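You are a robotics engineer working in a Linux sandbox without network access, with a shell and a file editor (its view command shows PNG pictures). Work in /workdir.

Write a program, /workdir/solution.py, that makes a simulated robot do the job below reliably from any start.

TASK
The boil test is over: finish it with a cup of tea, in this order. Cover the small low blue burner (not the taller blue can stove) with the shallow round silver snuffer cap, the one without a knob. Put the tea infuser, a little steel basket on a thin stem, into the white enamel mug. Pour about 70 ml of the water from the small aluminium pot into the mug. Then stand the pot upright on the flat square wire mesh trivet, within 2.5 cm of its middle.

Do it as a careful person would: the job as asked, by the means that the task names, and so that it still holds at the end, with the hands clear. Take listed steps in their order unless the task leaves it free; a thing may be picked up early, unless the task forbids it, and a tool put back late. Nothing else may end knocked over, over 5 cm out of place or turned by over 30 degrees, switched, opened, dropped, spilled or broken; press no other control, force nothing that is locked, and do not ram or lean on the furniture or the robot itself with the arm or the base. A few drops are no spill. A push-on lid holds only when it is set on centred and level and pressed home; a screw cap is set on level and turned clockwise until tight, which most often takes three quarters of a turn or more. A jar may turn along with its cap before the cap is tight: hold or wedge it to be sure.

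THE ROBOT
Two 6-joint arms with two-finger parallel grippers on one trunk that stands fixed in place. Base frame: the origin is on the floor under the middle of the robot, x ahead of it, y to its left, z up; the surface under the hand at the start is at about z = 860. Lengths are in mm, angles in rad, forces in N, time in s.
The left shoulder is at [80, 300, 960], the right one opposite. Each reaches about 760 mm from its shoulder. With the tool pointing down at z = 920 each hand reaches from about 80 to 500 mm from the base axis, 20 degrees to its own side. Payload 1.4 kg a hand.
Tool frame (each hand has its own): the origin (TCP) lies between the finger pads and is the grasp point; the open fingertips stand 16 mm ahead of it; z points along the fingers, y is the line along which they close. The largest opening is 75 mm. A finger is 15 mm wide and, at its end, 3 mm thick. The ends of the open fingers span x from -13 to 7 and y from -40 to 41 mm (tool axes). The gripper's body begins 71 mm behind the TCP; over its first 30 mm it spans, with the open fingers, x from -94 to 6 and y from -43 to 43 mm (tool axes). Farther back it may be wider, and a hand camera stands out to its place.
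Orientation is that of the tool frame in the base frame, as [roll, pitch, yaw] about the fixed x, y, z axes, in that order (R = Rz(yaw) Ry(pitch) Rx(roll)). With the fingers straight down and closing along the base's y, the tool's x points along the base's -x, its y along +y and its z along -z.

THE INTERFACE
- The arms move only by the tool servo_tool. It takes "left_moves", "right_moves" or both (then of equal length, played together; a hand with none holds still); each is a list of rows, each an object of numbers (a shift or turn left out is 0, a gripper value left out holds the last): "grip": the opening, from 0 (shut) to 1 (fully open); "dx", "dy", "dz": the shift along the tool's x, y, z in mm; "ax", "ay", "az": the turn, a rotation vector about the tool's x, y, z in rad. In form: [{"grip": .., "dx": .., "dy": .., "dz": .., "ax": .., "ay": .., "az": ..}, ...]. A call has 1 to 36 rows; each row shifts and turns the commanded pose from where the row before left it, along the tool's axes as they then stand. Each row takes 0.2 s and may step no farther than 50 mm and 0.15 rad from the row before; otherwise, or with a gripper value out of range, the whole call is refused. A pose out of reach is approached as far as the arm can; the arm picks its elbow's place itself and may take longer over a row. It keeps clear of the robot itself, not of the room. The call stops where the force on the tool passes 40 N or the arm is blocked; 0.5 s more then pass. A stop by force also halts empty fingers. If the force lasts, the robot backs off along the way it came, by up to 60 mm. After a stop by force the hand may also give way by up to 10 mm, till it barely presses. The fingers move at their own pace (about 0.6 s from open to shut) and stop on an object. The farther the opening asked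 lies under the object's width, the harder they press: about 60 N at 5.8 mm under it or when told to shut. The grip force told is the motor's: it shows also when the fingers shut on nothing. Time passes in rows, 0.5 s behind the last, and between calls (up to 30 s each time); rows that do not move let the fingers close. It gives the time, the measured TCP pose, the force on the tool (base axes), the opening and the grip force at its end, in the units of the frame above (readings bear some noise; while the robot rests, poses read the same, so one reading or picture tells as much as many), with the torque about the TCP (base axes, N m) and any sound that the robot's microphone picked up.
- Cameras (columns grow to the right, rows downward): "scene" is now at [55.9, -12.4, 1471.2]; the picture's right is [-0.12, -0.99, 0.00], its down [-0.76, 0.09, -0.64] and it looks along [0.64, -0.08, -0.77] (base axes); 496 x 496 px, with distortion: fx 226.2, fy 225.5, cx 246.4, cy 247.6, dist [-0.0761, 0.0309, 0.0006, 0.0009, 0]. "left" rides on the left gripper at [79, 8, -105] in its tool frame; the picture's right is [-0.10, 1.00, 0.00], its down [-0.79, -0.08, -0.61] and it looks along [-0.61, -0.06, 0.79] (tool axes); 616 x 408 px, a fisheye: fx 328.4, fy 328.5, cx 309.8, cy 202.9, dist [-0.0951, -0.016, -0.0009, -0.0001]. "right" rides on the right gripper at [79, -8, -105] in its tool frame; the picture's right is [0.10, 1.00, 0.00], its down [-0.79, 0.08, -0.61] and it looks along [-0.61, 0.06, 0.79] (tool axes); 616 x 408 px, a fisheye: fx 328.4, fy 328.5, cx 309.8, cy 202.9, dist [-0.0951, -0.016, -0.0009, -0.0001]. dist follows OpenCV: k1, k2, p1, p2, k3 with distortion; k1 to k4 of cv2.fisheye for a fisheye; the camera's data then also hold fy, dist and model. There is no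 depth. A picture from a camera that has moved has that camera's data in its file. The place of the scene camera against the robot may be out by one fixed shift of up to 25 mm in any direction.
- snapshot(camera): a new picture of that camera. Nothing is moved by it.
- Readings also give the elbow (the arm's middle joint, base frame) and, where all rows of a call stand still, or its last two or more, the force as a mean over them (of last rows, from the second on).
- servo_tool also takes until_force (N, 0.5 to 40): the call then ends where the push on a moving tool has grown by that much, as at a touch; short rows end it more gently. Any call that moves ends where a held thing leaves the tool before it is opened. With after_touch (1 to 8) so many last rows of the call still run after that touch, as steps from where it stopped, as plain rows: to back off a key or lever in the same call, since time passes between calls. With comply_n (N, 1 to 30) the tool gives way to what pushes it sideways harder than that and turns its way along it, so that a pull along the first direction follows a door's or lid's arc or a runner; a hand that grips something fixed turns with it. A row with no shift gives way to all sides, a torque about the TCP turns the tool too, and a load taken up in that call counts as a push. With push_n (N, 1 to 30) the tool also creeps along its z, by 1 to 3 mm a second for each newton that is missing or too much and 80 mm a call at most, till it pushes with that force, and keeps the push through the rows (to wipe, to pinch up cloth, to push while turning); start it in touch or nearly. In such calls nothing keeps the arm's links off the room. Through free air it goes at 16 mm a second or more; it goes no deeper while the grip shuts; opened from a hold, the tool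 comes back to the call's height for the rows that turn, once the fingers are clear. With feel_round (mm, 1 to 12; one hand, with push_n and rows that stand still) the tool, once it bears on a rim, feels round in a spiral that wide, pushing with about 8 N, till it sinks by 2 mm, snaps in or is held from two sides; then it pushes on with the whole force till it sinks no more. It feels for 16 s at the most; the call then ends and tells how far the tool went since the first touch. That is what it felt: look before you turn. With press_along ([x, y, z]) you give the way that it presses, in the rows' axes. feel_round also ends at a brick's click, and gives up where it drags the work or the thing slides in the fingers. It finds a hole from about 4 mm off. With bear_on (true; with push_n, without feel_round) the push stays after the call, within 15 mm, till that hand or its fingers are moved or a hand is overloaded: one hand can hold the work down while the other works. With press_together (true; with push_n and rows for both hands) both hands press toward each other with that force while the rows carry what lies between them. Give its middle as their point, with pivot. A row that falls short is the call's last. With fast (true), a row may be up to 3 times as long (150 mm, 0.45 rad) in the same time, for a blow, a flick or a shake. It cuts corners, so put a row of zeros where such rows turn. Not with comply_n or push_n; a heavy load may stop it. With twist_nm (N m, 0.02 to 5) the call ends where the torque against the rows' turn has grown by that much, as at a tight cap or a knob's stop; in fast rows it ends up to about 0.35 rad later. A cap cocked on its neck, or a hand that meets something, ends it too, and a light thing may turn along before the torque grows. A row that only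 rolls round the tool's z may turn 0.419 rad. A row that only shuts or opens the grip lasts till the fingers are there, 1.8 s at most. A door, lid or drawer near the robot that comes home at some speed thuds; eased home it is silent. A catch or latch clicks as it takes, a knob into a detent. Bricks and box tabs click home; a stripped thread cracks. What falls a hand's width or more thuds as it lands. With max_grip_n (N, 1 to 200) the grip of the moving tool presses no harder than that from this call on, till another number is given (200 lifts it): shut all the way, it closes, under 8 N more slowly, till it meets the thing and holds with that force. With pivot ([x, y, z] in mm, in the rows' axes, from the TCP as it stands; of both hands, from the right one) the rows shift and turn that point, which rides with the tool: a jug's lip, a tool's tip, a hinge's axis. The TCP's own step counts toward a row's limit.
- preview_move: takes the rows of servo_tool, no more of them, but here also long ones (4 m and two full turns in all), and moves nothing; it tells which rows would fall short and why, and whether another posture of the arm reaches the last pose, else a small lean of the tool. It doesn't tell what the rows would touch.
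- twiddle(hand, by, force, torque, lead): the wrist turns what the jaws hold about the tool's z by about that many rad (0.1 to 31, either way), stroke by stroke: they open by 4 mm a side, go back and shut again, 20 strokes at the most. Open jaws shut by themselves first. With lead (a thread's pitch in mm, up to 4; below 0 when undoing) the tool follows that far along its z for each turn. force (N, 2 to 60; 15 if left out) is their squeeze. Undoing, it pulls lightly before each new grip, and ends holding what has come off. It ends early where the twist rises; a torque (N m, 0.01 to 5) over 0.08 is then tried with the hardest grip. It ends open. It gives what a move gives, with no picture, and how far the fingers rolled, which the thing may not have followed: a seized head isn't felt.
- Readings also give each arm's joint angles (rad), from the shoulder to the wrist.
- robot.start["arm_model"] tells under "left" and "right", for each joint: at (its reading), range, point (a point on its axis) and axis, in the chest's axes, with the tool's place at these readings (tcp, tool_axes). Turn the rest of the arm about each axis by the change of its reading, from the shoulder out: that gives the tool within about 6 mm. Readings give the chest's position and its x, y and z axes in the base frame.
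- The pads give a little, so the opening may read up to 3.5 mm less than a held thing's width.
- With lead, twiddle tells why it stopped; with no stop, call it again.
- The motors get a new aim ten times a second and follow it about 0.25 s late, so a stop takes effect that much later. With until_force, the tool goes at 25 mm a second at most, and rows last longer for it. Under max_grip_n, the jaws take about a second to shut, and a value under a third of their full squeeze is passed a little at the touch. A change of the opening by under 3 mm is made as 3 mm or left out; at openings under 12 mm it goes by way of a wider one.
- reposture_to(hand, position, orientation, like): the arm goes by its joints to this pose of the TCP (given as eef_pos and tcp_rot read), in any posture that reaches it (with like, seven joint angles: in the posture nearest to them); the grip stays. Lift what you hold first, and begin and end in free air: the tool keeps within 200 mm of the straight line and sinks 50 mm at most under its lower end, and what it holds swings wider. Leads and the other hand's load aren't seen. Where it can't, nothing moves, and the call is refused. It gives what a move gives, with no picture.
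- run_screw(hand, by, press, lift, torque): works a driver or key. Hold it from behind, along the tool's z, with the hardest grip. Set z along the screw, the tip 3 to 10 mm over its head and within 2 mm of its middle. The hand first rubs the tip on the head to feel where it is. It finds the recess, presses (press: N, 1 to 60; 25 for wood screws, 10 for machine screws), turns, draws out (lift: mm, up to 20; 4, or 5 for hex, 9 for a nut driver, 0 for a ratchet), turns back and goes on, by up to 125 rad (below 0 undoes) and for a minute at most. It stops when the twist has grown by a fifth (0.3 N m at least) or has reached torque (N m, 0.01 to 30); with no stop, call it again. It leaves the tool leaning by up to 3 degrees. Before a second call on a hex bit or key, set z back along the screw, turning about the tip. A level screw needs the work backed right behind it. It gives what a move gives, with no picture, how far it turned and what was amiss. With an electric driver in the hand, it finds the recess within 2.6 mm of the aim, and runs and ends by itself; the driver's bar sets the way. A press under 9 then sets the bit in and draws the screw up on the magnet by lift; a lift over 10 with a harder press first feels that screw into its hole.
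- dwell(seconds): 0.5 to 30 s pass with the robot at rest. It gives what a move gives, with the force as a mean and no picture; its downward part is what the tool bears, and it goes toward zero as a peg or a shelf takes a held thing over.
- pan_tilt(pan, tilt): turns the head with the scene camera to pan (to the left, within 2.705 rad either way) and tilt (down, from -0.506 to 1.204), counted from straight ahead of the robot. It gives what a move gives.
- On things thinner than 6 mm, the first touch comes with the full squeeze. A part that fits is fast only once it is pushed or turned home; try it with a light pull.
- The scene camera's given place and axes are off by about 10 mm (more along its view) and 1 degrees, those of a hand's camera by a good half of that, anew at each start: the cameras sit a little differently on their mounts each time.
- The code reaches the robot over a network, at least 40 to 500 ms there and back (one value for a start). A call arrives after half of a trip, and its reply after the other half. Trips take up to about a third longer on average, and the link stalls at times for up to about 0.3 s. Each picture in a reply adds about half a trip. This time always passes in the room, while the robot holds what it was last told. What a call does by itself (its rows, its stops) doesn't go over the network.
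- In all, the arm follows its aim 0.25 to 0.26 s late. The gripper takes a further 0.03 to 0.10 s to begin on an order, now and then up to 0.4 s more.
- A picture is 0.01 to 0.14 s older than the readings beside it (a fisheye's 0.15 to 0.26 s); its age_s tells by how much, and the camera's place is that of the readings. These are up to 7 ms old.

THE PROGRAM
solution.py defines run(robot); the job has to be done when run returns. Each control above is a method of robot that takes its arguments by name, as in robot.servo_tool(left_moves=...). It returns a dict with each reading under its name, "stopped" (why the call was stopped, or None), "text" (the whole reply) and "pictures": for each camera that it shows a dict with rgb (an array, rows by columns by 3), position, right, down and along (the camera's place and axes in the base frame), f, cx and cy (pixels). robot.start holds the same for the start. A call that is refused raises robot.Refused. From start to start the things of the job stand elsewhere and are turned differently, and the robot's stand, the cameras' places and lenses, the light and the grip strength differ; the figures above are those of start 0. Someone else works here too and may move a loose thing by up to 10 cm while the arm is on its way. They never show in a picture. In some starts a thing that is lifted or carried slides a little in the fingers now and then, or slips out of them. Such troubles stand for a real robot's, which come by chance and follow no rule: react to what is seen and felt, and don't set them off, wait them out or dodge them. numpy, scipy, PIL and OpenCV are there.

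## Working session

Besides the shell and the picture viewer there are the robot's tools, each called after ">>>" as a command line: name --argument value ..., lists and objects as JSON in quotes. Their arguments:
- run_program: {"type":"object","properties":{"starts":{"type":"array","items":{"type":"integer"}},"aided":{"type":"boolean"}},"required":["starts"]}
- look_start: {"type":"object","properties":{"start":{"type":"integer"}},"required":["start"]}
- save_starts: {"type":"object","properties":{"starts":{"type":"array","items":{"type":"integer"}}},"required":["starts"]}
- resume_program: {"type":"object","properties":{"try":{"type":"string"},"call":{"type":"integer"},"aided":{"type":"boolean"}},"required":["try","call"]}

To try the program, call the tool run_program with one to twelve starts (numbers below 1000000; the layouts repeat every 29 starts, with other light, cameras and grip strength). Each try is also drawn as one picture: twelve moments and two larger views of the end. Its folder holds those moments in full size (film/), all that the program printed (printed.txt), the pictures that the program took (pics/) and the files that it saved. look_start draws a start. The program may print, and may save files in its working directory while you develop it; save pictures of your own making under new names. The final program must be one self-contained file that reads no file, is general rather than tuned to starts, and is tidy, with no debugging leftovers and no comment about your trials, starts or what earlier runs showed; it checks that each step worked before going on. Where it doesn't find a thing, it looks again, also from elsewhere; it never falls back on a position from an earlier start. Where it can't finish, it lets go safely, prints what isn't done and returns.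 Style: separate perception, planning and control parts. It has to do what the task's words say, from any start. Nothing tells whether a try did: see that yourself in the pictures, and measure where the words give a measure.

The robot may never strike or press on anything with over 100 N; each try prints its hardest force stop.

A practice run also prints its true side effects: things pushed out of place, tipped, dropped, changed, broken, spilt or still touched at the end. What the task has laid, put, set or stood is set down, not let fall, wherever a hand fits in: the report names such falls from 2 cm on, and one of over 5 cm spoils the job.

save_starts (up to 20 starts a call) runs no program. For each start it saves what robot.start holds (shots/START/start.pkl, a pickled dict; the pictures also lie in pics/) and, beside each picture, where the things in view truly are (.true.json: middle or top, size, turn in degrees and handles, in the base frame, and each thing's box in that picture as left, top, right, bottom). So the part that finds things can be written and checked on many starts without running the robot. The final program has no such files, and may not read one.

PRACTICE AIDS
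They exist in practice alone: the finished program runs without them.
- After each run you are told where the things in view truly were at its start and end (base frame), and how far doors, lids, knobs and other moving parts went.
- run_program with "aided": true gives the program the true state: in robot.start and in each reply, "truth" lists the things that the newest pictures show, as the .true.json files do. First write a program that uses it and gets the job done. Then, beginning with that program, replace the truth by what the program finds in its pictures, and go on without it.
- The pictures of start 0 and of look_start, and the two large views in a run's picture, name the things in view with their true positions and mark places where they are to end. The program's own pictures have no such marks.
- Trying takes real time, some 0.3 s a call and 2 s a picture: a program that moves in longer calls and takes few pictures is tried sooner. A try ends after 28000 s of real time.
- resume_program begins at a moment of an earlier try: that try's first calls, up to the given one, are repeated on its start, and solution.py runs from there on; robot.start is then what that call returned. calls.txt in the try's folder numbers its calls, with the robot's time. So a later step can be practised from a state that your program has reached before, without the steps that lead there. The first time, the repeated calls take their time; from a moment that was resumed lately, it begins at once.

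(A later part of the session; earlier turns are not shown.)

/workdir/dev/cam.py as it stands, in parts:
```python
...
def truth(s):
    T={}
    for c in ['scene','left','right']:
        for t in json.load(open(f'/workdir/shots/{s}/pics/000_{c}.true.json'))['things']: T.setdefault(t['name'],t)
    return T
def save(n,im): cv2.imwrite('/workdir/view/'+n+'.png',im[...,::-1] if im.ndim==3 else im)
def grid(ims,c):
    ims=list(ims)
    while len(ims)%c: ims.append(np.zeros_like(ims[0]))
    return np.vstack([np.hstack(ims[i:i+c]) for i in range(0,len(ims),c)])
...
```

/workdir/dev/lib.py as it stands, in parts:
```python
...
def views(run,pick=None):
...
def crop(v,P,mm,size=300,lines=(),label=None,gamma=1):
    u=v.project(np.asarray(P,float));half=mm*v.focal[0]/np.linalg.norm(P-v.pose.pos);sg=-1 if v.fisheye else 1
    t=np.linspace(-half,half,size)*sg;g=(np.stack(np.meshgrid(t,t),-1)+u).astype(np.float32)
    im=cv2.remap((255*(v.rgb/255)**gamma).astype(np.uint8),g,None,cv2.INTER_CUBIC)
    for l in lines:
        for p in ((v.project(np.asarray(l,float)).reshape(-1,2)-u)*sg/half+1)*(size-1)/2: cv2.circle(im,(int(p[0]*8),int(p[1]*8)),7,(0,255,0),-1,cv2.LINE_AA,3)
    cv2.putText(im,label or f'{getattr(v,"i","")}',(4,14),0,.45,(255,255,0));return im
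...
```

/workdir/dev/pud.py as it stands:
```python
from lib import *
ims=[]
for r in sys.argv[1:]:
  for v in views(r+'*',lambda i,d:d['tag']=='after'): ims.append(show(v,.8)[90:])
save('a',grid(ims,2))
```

View /workdir/view/wet.png

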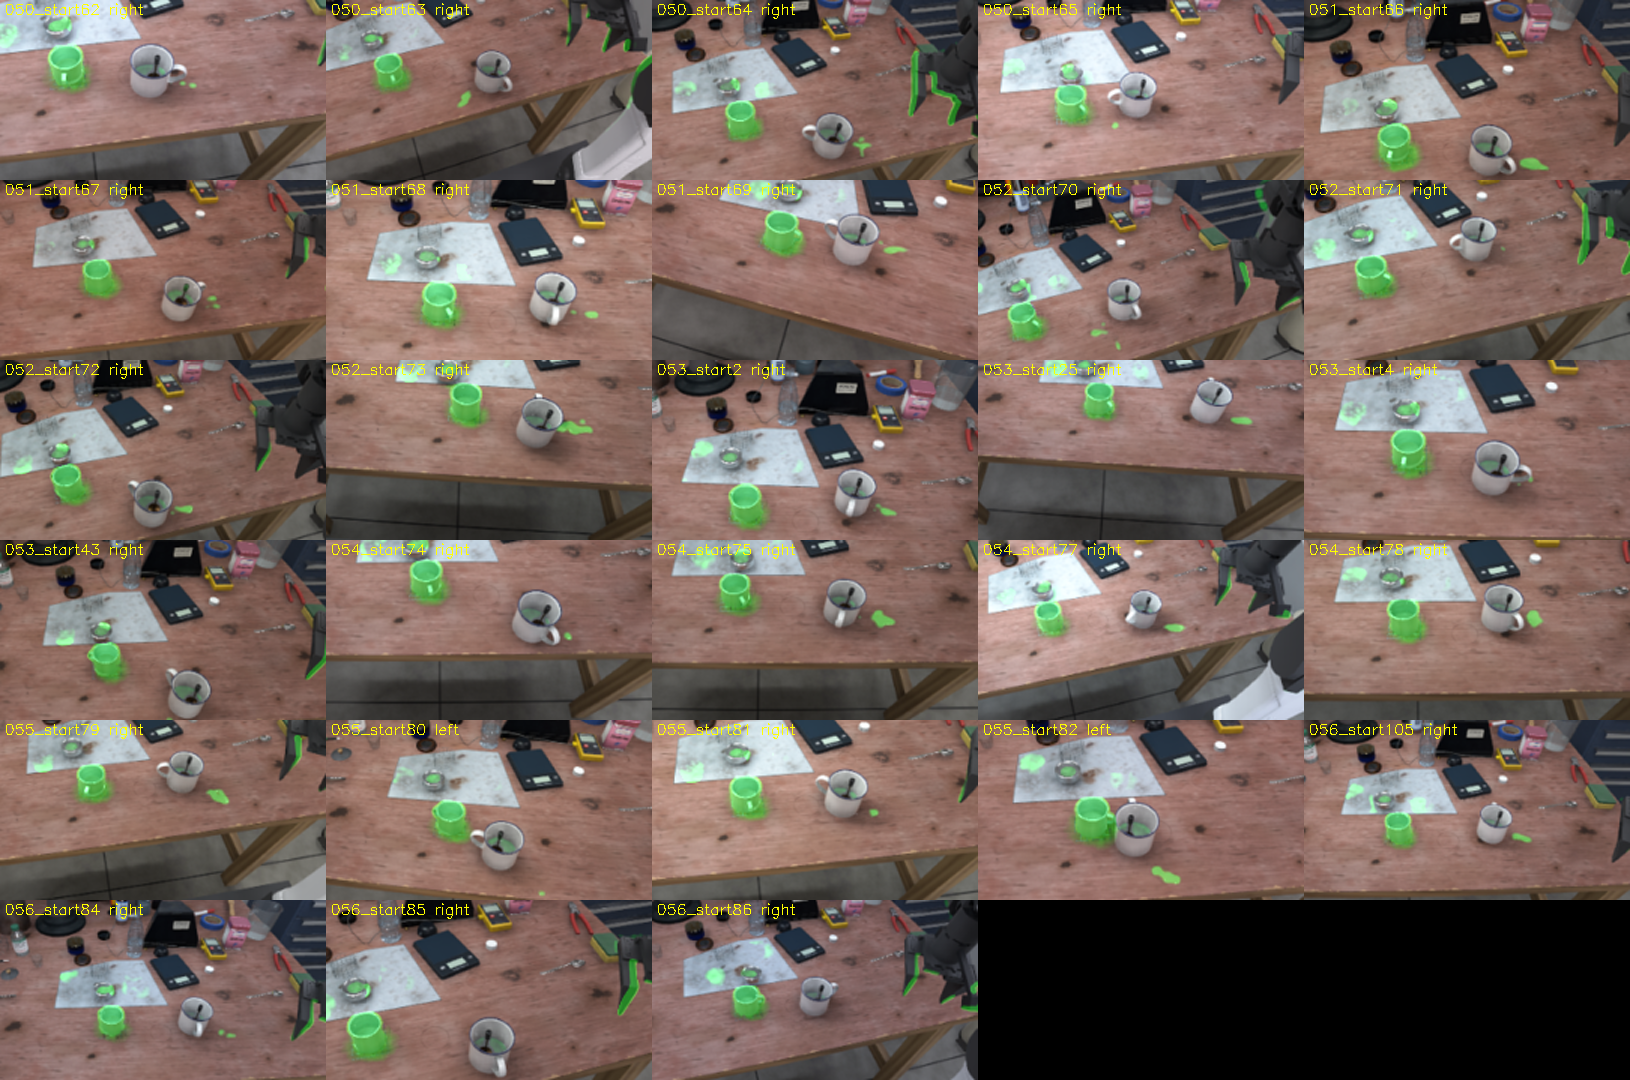

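```bash
cd /workdir/dev; cat resume.sh build.sh src/devtools.py; ls ../runs/049_start58 | head -20; grep -n "DEV" src/7_job.py | cut -c1-170 | tail -22
```

```text
#!/bin/bash
# resume.sh run call experiment.py
cd /workdir/dev
python3 -c "
import pickle;print('STATE =',pickle.load(open('/workdir/runs/$1/states.pkl','rb'))[$2])" > /tmp/st.py
cat $3 >> /tmp/st.py; ./build.sh /tmp/st.py
#!/bin/bash
cd /workdir/dev
if [ "$1" = final ]; then cat src/[1-9]*.py | grep -v '#DEV$' > ../solution.py
else cat src/1_base.py src/devtools.py src/[2-9]*.py $1 > ../solution.py; fi
python3 -m py_compile ../solution.py && wc -l ../solution.py
import pickle, sys, time, os
np.set_printoptions(precision=2, suppress=True, linewidth=200)
class Dev:
    def __init__(s): s.views=[]; s.truth={}; s.tag=''; s.calls=0; s.t=0; s.tracks=[]; s.offs=[]; s.lag=[]; s.states={}; s.job=None
    def wrap(s, robot):
        class W:
            def __getattr__(w, k):
                f=getattr(robot,k)
                if k in('start','Refused'): return f
                def call(**a):
                    if s.job: s.states[s.calls]=s.state()
                    r=f(**a); s.calls+=1; s.t=r.get('t',s.t)
                    for t in r.get('truth') or []: s.truth[t['name']]=t
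                    for l in r['text'].split('\n'):
                        if 'sound' in l.lower() or 'heard' in l.lower(): print('  SOUND',l)
                    return r
                return call
        for t in robot.start.get('truth') or []: s.truth[t['name']]=t
        return W()
    N=dict(cap='silver snuffer cap',burner='small blue burner',infuser='steel tea infuser',mug='enamel mug',pot='aluminium pot',trivet='square mesh trivet')
    def at(s,n):
        t=s.truth[s.N[n]]; return np.array([*t['centre'][:2],t['foot_top_z'][0]],float)
    def say(s,n):
        t=s.truth.get(s.N[n]); return t and f"{n} {t['centre']} yaw {t['yaw']} tilt {t['tilt']} z {t['foot_top_z']}"
    def cmp(s,shape,pose):
        n=shape.name.split()[-1];t=s.truth.get(s.N[n])
        if not t: return ''
        c=np.array(t['centre'],float)-dict(mug=16,pot=5).get(n,0)*heading((t['yaw']+90*(n=='pot'))*DEG)
        return f"vs truth {(pose.apply(UP*shape.height/2)-c).round(1)} tilt {np.arccos(min(pose.z[2],1))/DEG:.1f}/{t['tilt']}"
    def view(s, v, arm=None):
        v.tag=s.tag; v.truth={k:s.truth.get(n) for k,n in s.N.items()}; v.call=s.calls; v.t=s.t
        v.clear0=v.clear>0
        if arm: v.gap=arm.gap; v.mount=arm.model.mount; v.tool=arm.pose; v.load=arm.load and arm.load.shape.name; v.held=arm.load and arm.load.pose
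        s.views.append(v)
    def state(s):
        H=s.job.hands;P=lambda p:p and (p.pos.tolist(),p.R.tolist())
        return dict(at={k.name:P(p) for k,p in H.world.at.items()},joined={a.name:b.name for a,b in H.world.joined.items()},side=H.arm.side,taken=P(H.rest),
          belief={k:b[0].tolist() for k,b in H.bench.belief.items()},wood={k:w.tolist() for k,w in H.bench.wood.items()},
          arms={k:(P(a.command),a.sag.tolist(),a.load and (a.load.shape.name,P(a.load.pose)),P(a.model.mount)) for k,a in H.arms.items()})
    def restore(s,robot,d):
        J=Job(robot);H=J.hands;P=lambda p:p and Pose(np.array(p[0]),np.array(p[1]));B={S.name:S for S in(CAP,BURNER,POT,MUG,INFUSER,TRIVET)}
        H.world.at.update({B[k]:P(p) for k,p in d['at'].items()});H.world.joined={B[a]:B[b] for a,b in d['joined'].items()};H.arm=H.arms[d['side']];H.rest=P(d['taken'])
        H.bench.belief={k:(np.array(b),np.zeros((len(b),)*2)) for k,b in d['belief'].items()};H.bench.wood={k:np.float32(w) for k,w in d['wood'].items()}
        H.located_view=lambda: H.arm.look()
        for k,(c,sag,l,m) in d['arms'].items():
            a=H.arms[k];a.command=P(c);a.sag=np.array(sag);a.load=l and Load(B[l[0]],P(l[1]));a.model.mount=P(m)
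        H.first_hold=H.arm.load
        return J
    def dump(s):
        pickle.dump(s.states,open('states.pkl','wb'))
        P=lambda p:(p.pos,p.R)
        out=[{k:(P(x) if isinstance(x,Pose) else x) for k,x in vars(v).items() if k in('camera','focal','centre','dist','fisheye','pose','read','error_basis','tag','truth','call','t','gap','mount','tool','load','held')}|dict(rgb=cv2.imencode('.png',v.rgb.astype(np.uint8))[1],clear=np.packbits(v.clear0)) for v in s.views]
        pickle.dump(s.lag,open('lag.pkl','wb'));pickle.dump(out,open('views.pkl','wb'))
    def run(s, main, robot):
        out=sys.stdout
        with open('log.txt','w') as f:
            sys.stdout=f
            try: main(s.wrap(robot))
            except BaseException:
                import traceback; traceback.print_exc(file=f); print('CRASH',traceback.format_exc()[-600:],file=out)
            finally:
                import resource; print('USE',resource.getrusage(0).ru_maxrss//1024,'MB',round(time.process_time()),'s cpu',round(s.t),'s',s.calls,'calls',file=f); sys.stdout=out; s.dump()
DEV=Dev()
calls.txt
film
film.png
pics
printed.txt
solution.py
160:        print(f"  v{len(DEV.views) - 1} load {fit:.2f} gap {arm.gap}", ((seen - supposed).reshape(2, 3) @ arm.pose.R / [[1], [DEG]]).round(1).ravel()[:5], DEV.cmp(sha
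177:        print(f"  confirm {fit:.2f}", seen.pos - supposed.pos, DEV.cmp(target, seen))  #DEV
186:        print(f"pick {shape.name} c{DEV.calls} {arm.side} lean {np.arccos(-tool.z[2]) / DEG:.0f} swing {wrap(bearing(tool.z) - planner.model.outward(tool.pos)) / DEG:
192:        print(f"  v{len(DEV.views) - 1} ready {fit:.2f}", seen.pos - supposed.pos, DEV.cmp(shape, seen))  #DEV
201:        print("  shut", arm.gap, (arm.pose - tool)[:3], "lag", (arm.command - arm.read)[:3], DEV.cmp(shape, seen))  #DEV
226:            print("  route", halt, len(route))  #DEV
258:        print("  down", (arm.pose - tool)[:3], "lag", (arm.command - arm.read)[:3])  #DEV
306:            if foot is not None: print("shift", taken.name, foot)  #DEV
339:                print("SETBACK", DEV.calls, setback)  #DEV
359:        print("  END", self.at[CAP].pos - self.at[BURNER].pos, DEV.tracks.pop(), DEV.say("cap"), DEV.say("burner"))  #DEV
378:        print(f"  END {fit:.2f}", DEV.say("infuser"), DEV.say("mug"))  #DEV
411:        print("  water", len(views) - 1, np.round(volumes), end="")  #DEV
412:        print(" handle", round(bearing(self.at[POT].R[:, 0]) / DEG) - 120, DEV.say("pot"))  #DEV
416:        if on_trivet: print("  END", DEV.tracks.pop(), self.at[POT].pos - self.at[TRIVET].pos, DEV.say("trivet"))  #DEV
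431:        print(f"pour c{DEV.calls} {first_tilt / DEG:.1f} {last_tilt / DEG:.1f} way {bearing(plan.way) / DEG:.0f} hand {bearing(plan.tool(0).z) / DEG:.0f} cost {DEV.po
432:        DEV.way = plan.way  #DEV
453:                print("  POURED", self.poured)  #DEV
457:                DEV.tag = "after"; hands.travel(hands.planner.viewpoint(self.at[MUG].pos - DEV.way * 50, 90) or hands.arm.pose); hands.arm.look()  #DEV
473:    DEV.job = job  #DEV
480:            DEV.tag = steps[0][0][:5]; print("==", steps[0][0], DEV.calls, DEV.t)  #DEV
492:_run = run  #DEV
493:def run(robot): DEV.run(_run, robot)  #DEV
```

```bash
cd /workdir/dev; ./build.sh; df -h /workdir | tail -1; ls -t x*.py | head -3; cat x8.py | head -40; cat sm.py
```

```text
2039 ../solution.py
/dev/vda        252G  5.3G   76G   7% /
x9.py
x8.py
x7.py
def _run(robot):
    J=DEV.job=DEV.restore(robot,STATE);H=J.hands
    H.take(POT,J.can_serve(80*DEG));H.check_load();print(DEV.say('pot'))
import sys,glob,re
def big(t,k=5):
    x=[round(float(u)) for u in t.strip('[]').split()];return str(x).replace(' ','') if max(map(abs,x))>=k else ''
for d in sorted(glob.glob(f'/workdir/runs/{sys.argv[1]}*')):
    L=open(d+'/log.txt').read();print('##',d.split('/')[-1],'search',*re.findall(r'search .*? (\d\.\d\d)',L),'unlocated',len(re.findall(r' v\d+ \w+ False',L)),'mount',*re.findall(r'mount \w+ (\S+)',L))
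    o=[]
    for l in L.split('\n'):
        l=re.sub(r' +',' ',l).replace('[ ','[').replace(' ]',']').replace('.0,',',').replace('.0]',']')
        if m:=re.search(r'v(\d+) (ready) (\S+) (\[.*?\])',l): o.append(f'r{m[3][1:]}'+big(m[4]))
        elif m:=re.search(r'confirm (\S+) (\[.*?\])',l): o.append(f'c{m[1][1:]}'+big(m[2]))
        elif m:=re.search(r'v(\d+) load (\S+) gap (\S+) \[(.*?)\]',l):
            
            if big(m[4]) or float(m[2])<.4: o.append(f'v{m[1]}L{m[2][1:]}'+big(m[4]))
        elif m:=re.match(r' (shut \S+|down) (\[.*?\])',l):
            x=[float(t) for t in m[2][1:-1].split()]
            if big(m[2]): o.append(m[1]+big(m[2]))
        elif re.match(r'CAM|USE|pick|shift|pour|SETBACK|Not done| STOP| SOUND| POURED|\w*Error',l): o.append(l.strip()[:9 if 'POURED' in l else 110].replace('lean ','l').replace('swing ','s'))
        elif l.startswith(" water"): o.append(re.sub(r" v\d+ \w+ True.*| handle.*","",l).replace(" water ","w"))
        elif l.startswith(' END'): o.append(re.sub(r' (sight|infuser|trivet).*','',l.strip()))
        elif l.startswith('==') and o: print(' ',' '.join(o).replace(', ',',').replace('pick ','').replace('snuffer ',''));o=[]
    print(' ',' '.join(o).replace(', ',',').replace('pick ','').replace('snuffer ',''))
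```

>>> run_program --starts '[73,79]' --aided true

```text
start 73: the program ran to its end; ended at 469 s after 228 calls; force stops 0; side effects: none; picture: runs/057_start73/film.png
truly, at the start (base frame, mm): silver snuffer cap middle [611.0, 130.0, 871.0], turned -5.0 degrees; small blue burner middle [608.0, 26.0, 873.0], turned -170.0 degrees; steel tea infuser middle [439.0, 204.0, 912.0], turned 114.0 degrees; enamel mug middle [449.0, -183.0, 900.0], turned -1.0 degrees; aluminium pot middle [684.0, -92.0, 891.0], turned -123.0 degrees; mesh trivet top top [495.0, -20.0, 862.0], turned -90.0 degrees; green long lighter middle [619.0, 413.0, 870.0], turned -86.0 degrees; scale power button middle [669.0, -232.0, 876.0], slid to -0.0 (shut 0.0, open 2.0); scale tare button middle [693.0, -315.0, 876.0], slid to -0.0 (shut 0.0, open 2.0); square mesh trivet middle [495.0, -20.0, 861.0], turned -90.0 degrees; teaspoon middle [605.0, -550.0, 867.0], turned -87.0 degrees; black digital scale middle [736.0, -257.0, 869.0], turned -74.0 degrees; stopwatch start button middle [717.0, 442.0, 878.0], slid to -0.0 (shut 0.0, open 2.0); aluminium pot lid middle [745.0, 355.0, 870.0], turned -90.0 degrees; white bottle cap middle [740.0, -395.0, 867.0], turned -90.0 degrees; stopwatch reset button middle [722.0, 465.0, 878.0], slid to -0.0 (shut 0.0, open 2.0)
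truly, at the end (base frame, mm): silver snuffer cap middle [609.0, 28.0, 879.0], turned -24.0 degrees; small blue burner middle [608.0, 26.0, 873.0], turned -170.0 degrees; steel tea infuser middle [419.0, -188.0, 916.0], turned 78.0 degrees; enamel mug middle [449.0, -183.0, 900.0], turned -1.0 degrees; aluminium pot middle [500.0, -20.0, 891.0], turned -99.0 degrees; mesh trivet top top [495.0, -20.0, 862.0], turned -90.0 degrees; lighter trigger middle [617.0, 440.0, 881.0], slid to -0.0 (shut 0.0, open 3.0); green long lighter middle [619.0, 413.0, 870.0], turned -86.0 degrees; teaspoon middle [605.0, -550.0, 867.0], turned -87.0 degrees
truly, parts that move: scale power button slides from 0 (shut) to 2 (open) mm: -0 at the start, -0 to -0 on the way, -0 at the end; scale tare button slides from 0 (shut) to 2 (open) mm: -0 at the start, -0 to -0 on the way, -0 at the end; stopwatch start button slides from 0 (shut) to 2 (open) mm: -0 at the start, -0 to -0 on the way, -0 at the end; stopwatch reset button slides from 0 (shut) to 2 (open) mm: -0 at the start, -0 to -0 on the way, -0 at the end; lighter trigger slides from 0 (shut) to 3 (open) mm: -0 at the start, -0 to -0 on the way, -0 at the end

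start 79: the program ran to its end; ended at 500 s after 254 calls; force stops 0; side effects: spilled 5 ml or g; something was spilt; picture: runs/057_start79/film.png
truly, at the start (base frame, mm): silver snuffer cap middle [608.0, 112.0, 871.0], turned -24.0 degrees; small blue burner middle [647.0, 26.0, 873.0], turned 22.0 degrees; steel tea infuser middle [441.0, 216.0, 912.0], turned 26.0 degrees; enamel mug middle [480.0, -254.0, 900.0], turned 77.0 degrees; aluminium pot middle [713.0, -103.0, 891.0], turned 1.0 degrees; mesh trivet top top [495.0, -20.0, 862.0], turned -90.0 degrees; lighter trigger middle [617.0, 440.0, 881.0], slid to -0.0 (shut 0.0, open 3.0); green long lighter middle [619.0, 413.0, 870.0], turned -86.0 degrees; square mesh trivet middle [495.0, -20.0, 861.0], turned -90.0 degrees; stopwatch start button middle [717.0, 442.0, 878.0], slid to -0.0 (shut 0.0, open 2.0); aluminium pot lid middle [745.0, 355.0, 870.0], turned -90.0 degrees; stopwatch reset button middle [722.0, 465.0, 878.0], slid to -0.0 (shut 0.0, open 2.0); scale power button middle [669.0, -232.0, 876.0], slid to -0.0 (shut 0.0, open 2.0); grey stopwatch middle [735.0, 450.0, 868.0], turned -102.0 degrees; scale tare button middle [693.0, -315.0, 876.0], slid to -0.0 (shut 0.0, open 2.0); small measuring cup middle [795.0, 255.0, 880.0], turned -70.0 degrees
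truly, at the end (base frame, mm): silver snuffer cap middle [646.0, 26.0, 879.0], turned -29.0 degrees; small blue burner middle [647.0, 26.0, 873.0], turned 22.0 degrees; steel tea infuser middle [456.0, -268.0, 916.0], turned -23.0 degrees; enamel mug middle [480.0, -254.0, 900.0], turned 77.0 degrees; aluminium pot middle [492.0, -15.0, 891.0], turned 34.0 degrees; mesh trivet top top [495.0, -20.0, 862.0], turned -90.0 degrees; lighter trigger middle [617.0, 440.0, 881.0], slid to -0.0 (shut 0.0, open 3.0); green long lighter middle [619.0, 413.0, 870.0], turned -86.0 degrees; teaspoon middle [605.0, -550.0, 867.0], turned -87.0 degrees
truly, parts that move: lighter trigger slides from 0 (shut) to 3 (open) mm: -0 at the start, -0 to -0 on the way, -0 at the end; stopwatch start button slides from 0 (shut) to 2 (open) mm: -0 at the start, -0 to -0 on the way, -0 at the end; stopwatch reset button slides from 0 (shut) to 2 (open) mm: -0 at the start, -0 to -0 on the way, -0 at the end; scale power button slides from 0 (shut) to 2 (open) mm: -0 at the start, -0 to -0 on the way, -0 at the end; scale tare button slides from 0 (shut) to 2 (open) mm: -0 at the start, -0 to -0 on the way, -0 at the end
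```

```bash
cd /workdir/dev; python3 sm.py 057; grep -n -B6 -A3 "^pour" ../runs/057_start79/log.txt | cut -c1-190; cat lib.py | head -30; python3 pud.py 057_start73 057_start79 && echo ok
```

```text
## 057_start73 search 0.69 0.70 0.78 0.69 0.56 0.80 unlocated 0 mount 0.94 0.95
  cap c46 left l44 s10 (24,24,8) r.79 c.85 END [1.94 0.35 8.] bur 0.00
  infuser c97 right l52 s0 (24,24,24) r.68 END 0.68
  w3 [95. 96. 95.] pot c148 right l54 s-10 (24,24,10) r.67 pour c179 35.1 78.3 way 92 hand 37 cost 16 c.65 w3 [20. 26. 27.] END tri 0.79 [1 0] [0.03 2.17 2.] POURED 69 USE 614 MB 61 s cpu 469 s 228 calls
## 057_start79 search 0.65 0.68 0.82 0.54 0.55 0.83 unlocated 0 mount 0.93 0.99
  cap c46 left l50 s0 (24,24,12) r.62 c.88 END [1.67 0.94 8.] bur 0.00
  infuser c98 right l50 s0 (24,24,22) r.71 END 0.75
  w3 [93. 93. 92.] pot c153 right l56 s-15 (24,24,24) r.66 pour c202 35.9 79.8 way 58 hand 14 cost 31 c.63[-9,0,4] w3 [24. 26. 22.] END tri 0.72 [1 0] [-0.37 -0.12 2.] POURED 69 USE 617 MB 64 s cpu 500 s 254 calls
97-  v33 load 0.49 gap 62.2 [-0.3  0.3  0.3  0.   0. ] vs truth [ 0.5 -3.5  4.3] tilt 3.1/3
98-  v33 mug 0.33 sight 0.6 wide 0.33 [10 -4] | snu 0.49 [-4 -4] | tri 0.58 [ 1 -4]
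99-  route 0 7
100-   settle -26.2 -21.8 -21.7 -21.8 -21.5 -21.3 -21.4 -21.5 [ -1.   -0.2 -21.1] 4.2 sag -16.0
101-  v34 load 0.48 gap 62.2 [0.3 0.  0.6 0.  0. ] vs truth [ 1.6 -4.6  4.1] tilt 4.1/4
102-  v34 snu 0.57 [ 0 -3] | tri 0.59 [ 2 -4]
103:pour c202 35.9 79.8 way 58 hand 14 cost 31
104-   settle -1.6 2.8 4.0 0.4 [0.  0.1 0.2] 2.7 sag 8.0
105-  v35 load 0.51 gap 62.2 [-0.6 -0.1 -0.4  0.   0. ] vs truth [ 2.6 -1.3  6.7] tilt 37.2/37
106-  confirm 0.63 [-8.73  0.16  4.26] vs truth [-0.6 -2.7  4.3] tilt 0.0/0
import glob,os,sys,json,pickle,time
os.environ['OMP_NUM_THREADS']='1';os.environ['OPENBLAS_NUM_THREADS']='1'
for _f in ['/workdir/dev/src/1_base.py','/workdir/dev/src/devtools.py']+sorted(glob.glob('/workdir/dev/src/[2-9]*.py')):
    exec(compile(open(_f).read(),_f,'exec'))
from cam import save,grid,start,truth
def views(run,pick=None):
    out=[];B=BenchMap({})
    for i,d in enumerate(pickle.load(open(sorted(glob.glob(f'/workdir/runs/{run}'))[0]+'/views.pkl','rb'))):
        if pick and not pick(i,d) and d['camera'] in B.wood: continue
        v=View.__new__(View);v.__dict__.update(d);v.i=i
        v.photo=Photo(cv2.imdecode(d['rgb'],1));v.clear=np.unpackbits(d['clear']).reshape(v.rgb.shape[:2]).astype(np.float32)
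        for k in('pose','read','mount','tool','held'):
            if d.get(k):setattr(v,k,Pose(*d[k]))
        B.balance(v)
        if not pick or pick(i,d): out.append(v)
    return out
def show(v,s=1):
    im=v.rgb.astype(np.uint8)
    im=im[::-1,::-1] if v.fisheye else cv2.resize(im[140:340,100:400],(616,408),interpolation=cv2.INTER_CUBIC)
    im=cv2.resize(im,None,fx=s,fy=s,interpolation=cv2.INTER_AREA)
    cv2.putText(im,f'{v.i} {v.tag}',(4,14),0,.5,(0,255,0));return im
def crop(v,P,mm,size=300,lines=(),label=None,gamma=1):
    u=v.project(np.asarray(P,float));half=mm*v.focal[0]/np.linalg.norm(P-v.pose.pos);sg=-1 if v.fisheye else 1
    t=np.linspace(-half,half,size)*sg;g=(np.stack(np.meshgrid(t,t),-1)+u).astype(np.float32)
    im=cv2.remap((255*(v.rgb/255)**gamma).astype(np.uint8),g,None,cv2.INTER_CUBIC)
    for l in lines:
        for p in ((v.project(np.asarray(l,float)).reshape(-1,2)-u)*sg/half+1)*(size-1)/2: cv2.circle(im,(int(p[0]*8),int(p[1]*8)),7,(0,255,0),-1,cv2.LINE_AA,3)
    cv2.putText(im,label or f'{getattr(v,"i","")}',(4,14),0,.45,(255,255,0));return im
SH=dict(cap=CAP,burner=BURNER,pot=POT,mug=MUG,infuser=INFUSER,trivet=TRIVET)
def foot(t,n):
ok
```

View /workdir/view/a.png

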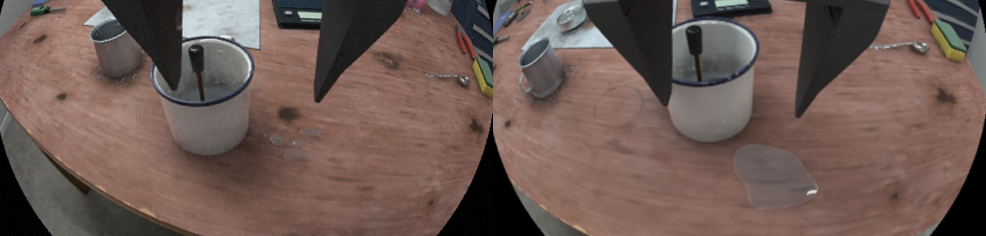

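```bash
cd /workdir/dev; grep -n -A12 "^pour" ../runs/057_start79/log.txt | tail -9 | cut -c1-190; sed -n 200,218p ../runs/057_start79/calls.txt | tr '\n' ';'; echo; sed -n 177,195p ../runs/057_start73/calls.txt | tr '\n' ';'; echo; grep -A7 "^pour" ../runs/057_start73/log.txt | cut -c1-190; sed -n 418,445p src/7_job.py | cut -c1-200; python3 -c "
from lib import *
v=views('057_start79',lambda i,d:i==35)[0];print(v.truth['pot'],v.truth['mug'],v.truth['infuser'])"
```

```text
107-   settle [ 0.1 -0.   0.3] 2.7 sag 8.0
108-  v36 load 0.51 gap 61.9 [ 0.3  0.1 -0.3  0.   0. ] vs truth [ 1.4 -2.1  7.2] tilt 2.5/3
109-  route 13 32
110-   settle -7.3 [-0.1  0.2 -2.5] 1.6 sag 2.6
111-  v37 load 0.42 gap 61.9 [-0.7 -0.1  0.5  0.   0. ] vs truth [ 2.4 -0.3  7.4] tilt 3.2/3
112-  v37 mug 0.49 [8 0] | tri 0.43 sight 1.0 wide 0.44 [12 10]
113-   settle [ 0.2  1.5 -0.7] 1.5 sag 2.6
114-  v38 load 0.51 gap 61.9 [ 0.5 -0.2  0.3  0.   0. ] vs truth [2.8 1.9 1.8] tilt 1.3/1
115-  v38 tri 0.72 [2 1]
200 389.7 s servo_tool;201 390.4 s servo_tool;202 390.5 s snapshot;203 394.2 s servo_tool;204 398.8 s servo_tool;205 400.6 s servo_tool;206 403.0 s servo_tool;207 405.0 s servo_tool;208 407.0 s servo_tool;209 408.7 s servo_tool;210 409.5 s servo_tool;211 409.6 s snapshot;212 412.6 s servo_tool;213 418.0 s servo_tool;214 420.1 s servo_tool;215 420.9 s servo_tool;216 421.0 s snapshot;217 425.2 s servo_tool;218 427.0 s servo_tool;
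177 364.4 s servo_tool;178 365.3 s servo_tool;179 365.5 s snapshot;180 368.4 s servo_tool;181 373.3 s servo_tool;182 375.2 s servo_tool;183 377.1 s servo_tool;184 379.0 s servo_tool;185 379.9 s servo_tool;186 380.1 s snapshot;187 383.1 s servo_tool;188 385.0 s servo_tool;189 386.9 s servo_tool;190 392.4 s servo_tool;191 394.9 s servo_tool;192 395.7 s servo_tool;193 395.9 s snapshot;194 398.7 s servo_tool;195 400.6 s servo_tool;
pour c179 35.1 78.3 way 92 hand 37 cost 16
   settle -3.3 -3.5 [-0.3  0.1 -1.9] 0.4 sag 3.7
  v34 load 0.55 gap 63.4 [-0.1  0.5  0.8  0.   0. ] vs truth [ 2.4 -0.5  0.2] tilt 35.0/35
  confirm 0.65 [-3.65  0.14 -0.67] vs truth [ 3.3 -1.1 -0.7] tilt 0.0/0
   settle 3.0 3.8 [ 0.3 -0.3  0.2] 0.3 sag 9.1
  v35 load 0.56 gap 63.1 [ 0.1 -0.5 -0.8  0.   0. ] vs truth [ 1.7 -0.6  0.4] tilt 1.2/1
  route 5 21
   settle -4.7 [-0.8  0.8 -1.2] 0.7 sag 5.3

    def pour(self, volume, last_tilt):
        def best():
            for spare_reach in (18, LEAST.reach):
                for one in hands.planner.pours(arm.load, last_tilt, spare_reach):
                    return one
            raise Setback("the pot can't be poured as it is held")

        hands, arm = self.hands, self.hands.arm
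        first_tilt = Water.tilt_keeping(volume, head=-4)
        hands.bring_to(MUG, lambda: best().tool(0))
        hands.check_hold()
        plan = best()
        print(f"pour c{DEV.calls} {first_tilt / DEG:.1f} {last_tilt / DEG:.1f} way {bearing(plan.way) / DEG:.0f} hand {bearing(plan.tool(0).z) / DEG:.0f} cost {DEV.pour_cost}")  #DEV
        DEV.way = plan.way  #DEV
        hands.carry(hands.route_to(plan.tool(0)))
        arm.follow([plan.tool(tilt) for tilt in np.linspace(0, first_tilt, 6)], 60)
        arm.settle(plan.tool(first_tilt))
        things = {**self.at, MUG: hands.confirm(MUG)}
        hands.check_hold()
        plan = Pour(Planner(arm.model, things, [POT]), arm.load, plan.upright, plan.way)
        arm.settle(plan.tool(first_tilt))
        self.before_pour = volume
        arm.play([arm.aim(tool) for tool in plan.stroke(first_tilt, last_tilt)], fast=True)
        hands.level()

    def serve(self):
        """Pours what is still missing and stands the pot on the trivet, till both are seen to be done."""
{'name': 'aluminium pot', 'centre': [467.0, -288.0, 1010.0], 'size': [68.0, 78.0, 59.0], 'yaw': 7.0, 'tilt': 37, 'foot_top_z': [956.0, 1064.0]} {'name': 'enamel mug', 'centre': [480.0, -254.0, 900.0], 'size': [118.0, 86.0, 80.0], 'yaw': 77.0, 'tilt': 0, 'foot_top_z': [860.0, 940.0], 'handles': [[493.0, -199.0, 911.0]]} {'name': 'steel tea infuser', 'centre': [456.0, -268.0, 916.0], 'size': [29.0, 29.0, 105.0], 'yaw': -23.0, 'tilt': 0, 'foot_top_z': [864.0, 969.0]}
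```

```bash
cd /workdir/dev; for f in x1 x2 x3 x4 x5 x6 x7; do echo "# $f"; head -c 900 $f.py; done; for r in ../runs/01[0-7]* ../runs/02[3-7]* ../runs/029* ../runs/030*; do echo -n "$(basename $r):$(ls $r/pics 2>/dev/null | grep -c png)/$(ls $r/film 2>/dev/null| wc -l)/$(ls $r | grep -c views) "; done
```

```text
# x1
def _run(robot):
    H=Hands(robot)
    J=dict(none=[0],nine=[5,-4.5,4,-3.5,3,-2.5,2,-1,0],small=[2,-2,1.5,-1,0],long=[(8-k/2)*(-1)**k for k in range(17)])
    for side in('left','right'):
        H.use(side);a=H.arm;a.model.mount=Pose(np.array([79.,-8,-105]),np.eye(3))
        for P,lean in (([670,130*a.sign,970],50),):
            p=a.model.easy_pose(np.array(P,float),lean*DEG)
            for name,j in J.items():
                Arm.JIGGLE=np.outer(j,UP);print(side,name)
                H.travel(p.shifted(-42*p.z))
                for q in(p.shifted(-42*p.z),p.shifted(-22*p.z),p,p.shifted(15*UP)): a.settle(q,1.5,8)
# x2

def tool(self, tilt):
    tipping = turn(np.cross(UP, self.way) * tilt)
    lip = self.planner.things[MUG].pos + UP * MUG.height + self.way * np.interp(tilt / DEG, [30, 65], [10, 20])
    pot = Pose(lip - tipping @ (self.way * Water.LIP[0] + UP * Water.LIP[1]), tipping @ self.upright)
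    tool = self.load.tool_for(pot)
    return tool.shifted(UP * self.planner.lift_for_room(tool, self.load, 18)+Pour.off)
Pour.tool=tool;Pour.off=np.zeros(3)
def _run(robot):
    watch=abs(robot.start['pictures']['scene']['f']-256.9)<1e-6
    J=Job(robot);H=J.hands;H.prepare();at=J.at
    print("== cover")
    seat=lambda: at[TRIVET].pos+UP*2
    vol=J.measure_pot()
    last=Water.tilt_keeping(vol-70)+8*DEG
    H.inspect(MUG)
    H.take(POT,lambda pl,load,room: pl.setting(load,seat(),room) and next(pl.pours(load,last),None))
    pour=lambda: next(p for p in H.planner.pours(H.arm.load,last) if 5<bearing(p.w# x3
def settle(a,pose,gain,jig,speed):
    un=a.model.as_read(pose,a.slack);o=[]
    for k in range(7):
        if k: a.sag=a.sag+gain*a.correction(pose)
        goal=un+a.sag
        J=[]
        if jig=='z': J=[goal.shifted(UP*x) for x in(2,-2,1.5,-1,0)]
        if jig=='s':
            b=a.kin.error_basis(a.q,0,a.read.pos)[:,1];J=[goal+b/b[2]*x for x in(2,-2,1.5,-1,0)]
        if jig=='0': J=[goal]
        a.play(a.stretch(a.command,goal,speed if k else max(speed,25))+J)
        e=np.linalg.norm(a.correction(pose)*a.MM_WORTH);o.append(round((pose-a.pose)[2]))
        if e<2:break
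    return ' '.join(map(str,o))+('' if e<2 else '!')
def _run(robot):
    H=Hands(robot)
    a=H.arm;a.model.mount=Pose(np.array([79.,-8,-105]),np.eye(3))
    a.follow([a.model.easy_pose(a.pose.pos + UP * rise) for rise in range(20, 130, 20)], 80)
    for P,lean in (([650,60,1010],46),([650,60,1010],60)):
       # x4
def dump(H):
    arm=H.arm;J=DEV.J
    W={**J.at,MUG:Pose(np.array([400,-130,830.]),np.eye(3)),INFUSER:Pose(np.array([0,0,0.]),np.eye(3))}
    plan=next(Planner(arm.model,W,[POT]).pours(arm.load,100*DEG))
    H.carry(plan.tool(0));arm.follow([plan.tool(t*DEG) for t in range(0,103,6)],80);arm.play([arm.command]*20);H.check_load()
def _run(robot):
    J=DEV.J=DEV.restore(robot,STATE);H=J.hands;arm=H.arm
    plan=next(H.planner.pours(arm.load,76.4*DEG))
    plan=Pour(Planner(arm.model,{**J.at,MUG:H.confirm(MUG)},[POT]),arm.load,plan.upright,plan.way)
    arm.play([arm.aim(t) for t in stroke(plan)],fast=FAST);H.check_load();H.level()
    H.put_down(J.trivet_top())
    for r in(90,-90):
        v=H.close_view(POT,0,r*DEG);print('water',Water.measure(v,POT.pinpoint(v,POT.find([v],J.at[POT].pos,20)[1])[1]))
    DEV.tag='after';H.close_view(MUG,0,90*DEG);H.travel(H.planner.viewpoint(J.at[MUG].po# x5
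def _run(robot):
    J=DEV.J=DEV.restore(robot,STATE);H=J.hands;arm=H.arm
    plan=next(H.planner.pours(arm.load,81.2*DEG));print(bearing(plan.way)/DEG)
    plan=Pour(Planner(arm.model,{**J.at,MUG:J.at[MUG].shifted([-9.84,-6.43,.43])},[POT]),arm.load,plan.upright,plan.way)
    S=stroke();print([round((plan.tool(t*DEG,a)@arm.load.pose).apply(plan.upright.T@(plan.way*31.5+UP*58.3))[2]-940) for t,a in S])
    arm.play([arm.aim(plan.tool(t*DEG,a)) for t,a in S],fast=True);H.check_load();H.level()
    H.carry(H.over(J.trivet_top()));H.lower(J.trivet_top());H.release(862)
    DEV.tag='after'
    for k in(-1,1): H.travel(H.planner.viewpoint(J.at[MUG].pos+k*plan.way*70,110));H.arm.look()
def stroke(): return [(t,np.interp(t,[37.5,47],[16,A])) for t in np.linspace(37.5,81.2,16)[1:]]+[(69,A+5),(56,A+22),(44,44)]+[(36,38)]*6
# x6
def _run(robot):
    J=DEV.job=Job(robot);H=J.hands;H.prepare();arm=H.arm;W=J.world
    P=H.planner
    # how low can the camera go
    best=max(((P.room(Pose(t.pos+UP*40,t.R)),i,t) for i,t in enumerate(arm.model.easy_pose(np.array([x,y,940.]),75*DEG) for x in (520,560,600) for y in (-420,-380,-100,-60)) if t),key=lambda o:o[0])[2]
    lens=lambda t:t.apply(arm.model.mount.pos)[2]-860
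    H.travel(best.shifted(UP*(40-lens(best))));arm.settle(best.shifted(UP*(26-lens(best))));o=[]
    for z in range(24,-3,-3):
        g=arm.aim(best.shifted(UP*(z-lens(best))));arm.play([g.shifted(s) for s in arm.JIGGLE]);o.append((z,round(lens(arm.pose),1),round(arm.pose.apply(P.LENS)[2]-860,1)))
    print('CAM',best.pos,o);arm.follow([best.shifted(UP*(60-lens(best)))])
    W.at[STEM]=W.at[MUG];STEM.__dict__['body']=[(75,0,80)];W.joined[STEM]=CAP
    feet=lattice(np.arange(380,561,20),np.arange(-400,-100,# x7
def _run(robot):
    J=DEV.job=Job(robot);H=J.hands;H.prepare();W=J.world
    foot=H.planner.free_places(INFUSER)[0]
    H.take(INFUSER,goals_at(foot));arm=H.arm
    H.carry(H.over(foot));t=arm.pose
    DEV.tag='pivot'
    t2=Pose(t.pos*[1,1,0]+UP*1000,tool_axes(bearing(t.z),85*DEG));arm.follow([t2],60);arm.look();print('PIV',arm.gap,DEV.say('infuser'))
    try:
        for F in(6,3,2,1):
            arm.grip(0,F);arm.play([arm.command.shifted(s) for s in arm.JIGGLE]*2);arm.look();print('PIV',F,arm.gap,arm.reply[arm.side+'_grip_force'],DEV.say('infuser'))
        arm.follow([t],60);arm.look();print('PIV back',arm.gap,DEV.say('infuser'))
        arm.grip(0,25);arm.look();print('PIV back',arm.gap,DEV.say('infuser'))
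        arm.play([arm.command.shifted(np.array([0,-16.*i,0])) for i in range(1,5)],grip=40)
    except Setback as e: print('PIV',e)
    arm.load=None;arm.grip(75);DEV.tag='lyin010_start5:62/12/1 011_start5:3/12/1 012_start5:42/12/1 013_start5:3/12/1 013_start6:3/12/1 013_start7:3/12/1 013_start8:3/12/1 014_start5:23/12/1 015_start5:37/12/1 016_start5:0/12/1 017_start5:3/12/1 023_start25:1/12/1 024_start25:1/12/1 025_start25:12/12/1 026_start25:12/12/1 027_start25:12/12/1 029_start4:3/12/1 030_start4:3/12/1 
```

```bash
cd /workdir/dev; for r in 012_start5 014_start5 015_start5; do ls ../runs/$r/pics | grep png | sed 's/.png//' | tr '\n' ' '; echo; awk '/^def _run\(/{p=1} p' ../runs/$r/solution.py | tail -14 | cut -c1-220; done
```

```text
000_left 000_right 000_scene 004_left 011_right 014_scene 017_left 022_left 026_left 030_left 034_left 039_right 044_right 048_right 052_right 056_right 061_right 067_right 073_right 079_right 085_right 093_right 106_right 112_right 117_right 125_left 129_left 132_left 135_left 138_left 142_left 145_left 147_left 149_left 151_left 153_right 159_right 167_right 175_right 181_right 186_right 192_right 
    first=Water.tilt_keeping(vol)-4*DEG
    print('way',bearing(plan.way)/DEG,'watch',yaw/DEG,'first',first/DEG)
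    arm.follow([plan.tool(t) for t in np.linspace(0,first,5)],60);arm.settle(plan.tool(first),1.5,2)
    DEV.tag='watch';print('resume at',DEV.calls)
    prev=first
    for t in np.linspace(first,last,8)[1:]:
        arm.play([arm.aim(plan.tool(x)) for x in np.linspace(prev,t,3)[1:]]);prev=t
        other.look();print(len(DEV.views)-1,DEV.t,t/DEG,np.arccos((arm.pose@arm.load.pose).z[2])/DEG,(arm.pose-plan.tool(t))[:3])
    for k in range(3): other.look();print(len(DEV.views)-1,DEV.t)
    H.check_load()
    arm.follow([plan.tool(tilt).shifted(8 * UP) for tilt in np.linspace(last, 0, 8)[1:]], 110)
    H.arm=other;H.go(H.PARK);H.arm=arm
    DEV.tag='after'
    H.put_down(seat());J.measure_pot();H.inspect(MUG)
000_left 000_right 000_scene 005_left 011_right 014_scene 017_left 021_left 026_left 030_left 034_left 039_right 044_right 048_right 052_right 056_right 061_right 067_right 073_right 079_right 085_right 094_right 111_right 
    first=Water.tilt_keeping(vol)-4*DEG
    print('way',bearing(plan.way)/DEG,'watch',yaw/DEG,'first',first/DEG)
    arm.follow([plan.tool(t) for t in np.linspace(0,first,5)],60);arm.settle(plan.tool(first),1.5,2)
    DEV.tag='watch';print('resume at',DEV.calls)
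    prev=first
    for t in np.linspace(first,last,8)[1:]:
        arm.play([arm.aim(plan.tool(x)) for x in np.linspace(prev,t,3)[1:]]);prev=t
        other.look();print(len(DEV.views)-1,DEV.t,t/DEG,np.arccos((arm.pose@arm.load.pose).z[2])/DEG,(arm.pose-plan.tool(t))[:3])
    for k in range(3): other.look();print(len(DEV.views)-1,DEV.t)
    H.check_load()
    arm.follow([plan.tool(tilt).shifted(8 * UP) for tilt in np.linspace(last, 0, 8)[1:]], 110)
    H.arm=other;H.go(H.PARK);H.arm=arm
    DEV.tag='after'
    H.put_down(seat());J.measure_pot();H.inspect(MUG)
000_left 000_right 000_scene 005_left 011_right 014_scene 017_left 021_left 026_left 030_left 034_left 039_right 044_right 048_right 052_right 056_right 061_right 067_right 073_right 080_right 086_right 095_right 112_right 118_right 123_right 132_left 135_left 138_left 141_left 145_left 148_left 151_left 153_left 155_left 157_left 160_right 167_right 
    first=Water.tilt_keeping(vol)-4*DEG
    print('way',bearing(plan.way)/DEG,'watch',yaw/DEG,'first',first/DEG)
    arm.follow([plan.tool(t) for t in np.linspace(0,first,5)],60);arm.settle(plan.tool(first),1.5,2)
    DEV.tag='watch';print('resume at',DEV.calls)
    prev=first
    for t in np.linspace(first,last,8)[1:]:
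        arm.play([arm.aim(plan.tool(x)) for x in np.linspace(prev,t,3)[1:]]);prev=t
        other.look();print(len(DEV.views)-1,DEV.t,t/DEG,np.arccos((arm.pose@arm.load.pose).z[2])/DEG,(arm.pose-plan.tool(t))[:3])
    for k in range(3): other.look();print(len(DEV.views)-1,DEV.t)
    H.check_load()
    arm.follow([plan.tool(tilt).shifted(8 * UP) for tilt in np.linspace(last, 0, 8)[1:]], 110)
    H.arm=other;H.go(H.PARK);H.arm=arm
    DEV.tag='after'
    H.put_down(seat());J.measure_pot();H.inspect(MUG)
```

```bash
cd /workdir/dev; grep -A11 "^resume at" ../runs/015_start5/log.txt | cut -c1-100; cat > w5.py <<'E'
from lib import *
ims=[]
for r in('012_start5','015_start5'):
  V=views(r,lambda i,d:d['tag']=='watch' and d['camera']=='left')
  for v in V[1:9]:
    m=np.array(v.truth['pot']['centre'],float);m[2]=975
    ims.append(crop(v,m,95,300,label=f"{v.t} tilt {v.truth['pot']['tilt']}"))
save('a',grid(ims,4))
E
python3 w5.py && echo ok
```

```text
resume at 100
20 220.8 41.8216733641571 41.377217128056984 [-0.14 -0.29 -1.43]
21 223.9 47.518061136797584 47.01322920718044 [ 0.09  0.36 -1.66]
22 227.0 53.21444890943806 52.4680324282353 [ 0.64 -0.28 -1.45]
23 230.1 58.910836682078546 53.902172304306546 [ 0.06 -2.37  0.13]
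24 233.2 64.60722445471903 53.90207443179471 [-1.4  -5.78  2.52]
25 236.4 70.30361222735952 53.805434581688104 [-2.32 -8.01  5.36]
26 239.5 76.0 53.8039917265163 [ -3.22 -10.39   8.69]
27 241.3
28 243.2
29 245.0
  v30 load 0.51 gap 62.3 [-0.5  0.   0.8 -0.  -0.4] vs truth [  5.3 -10.7   0.4] tilt 53.5/54
ok
```

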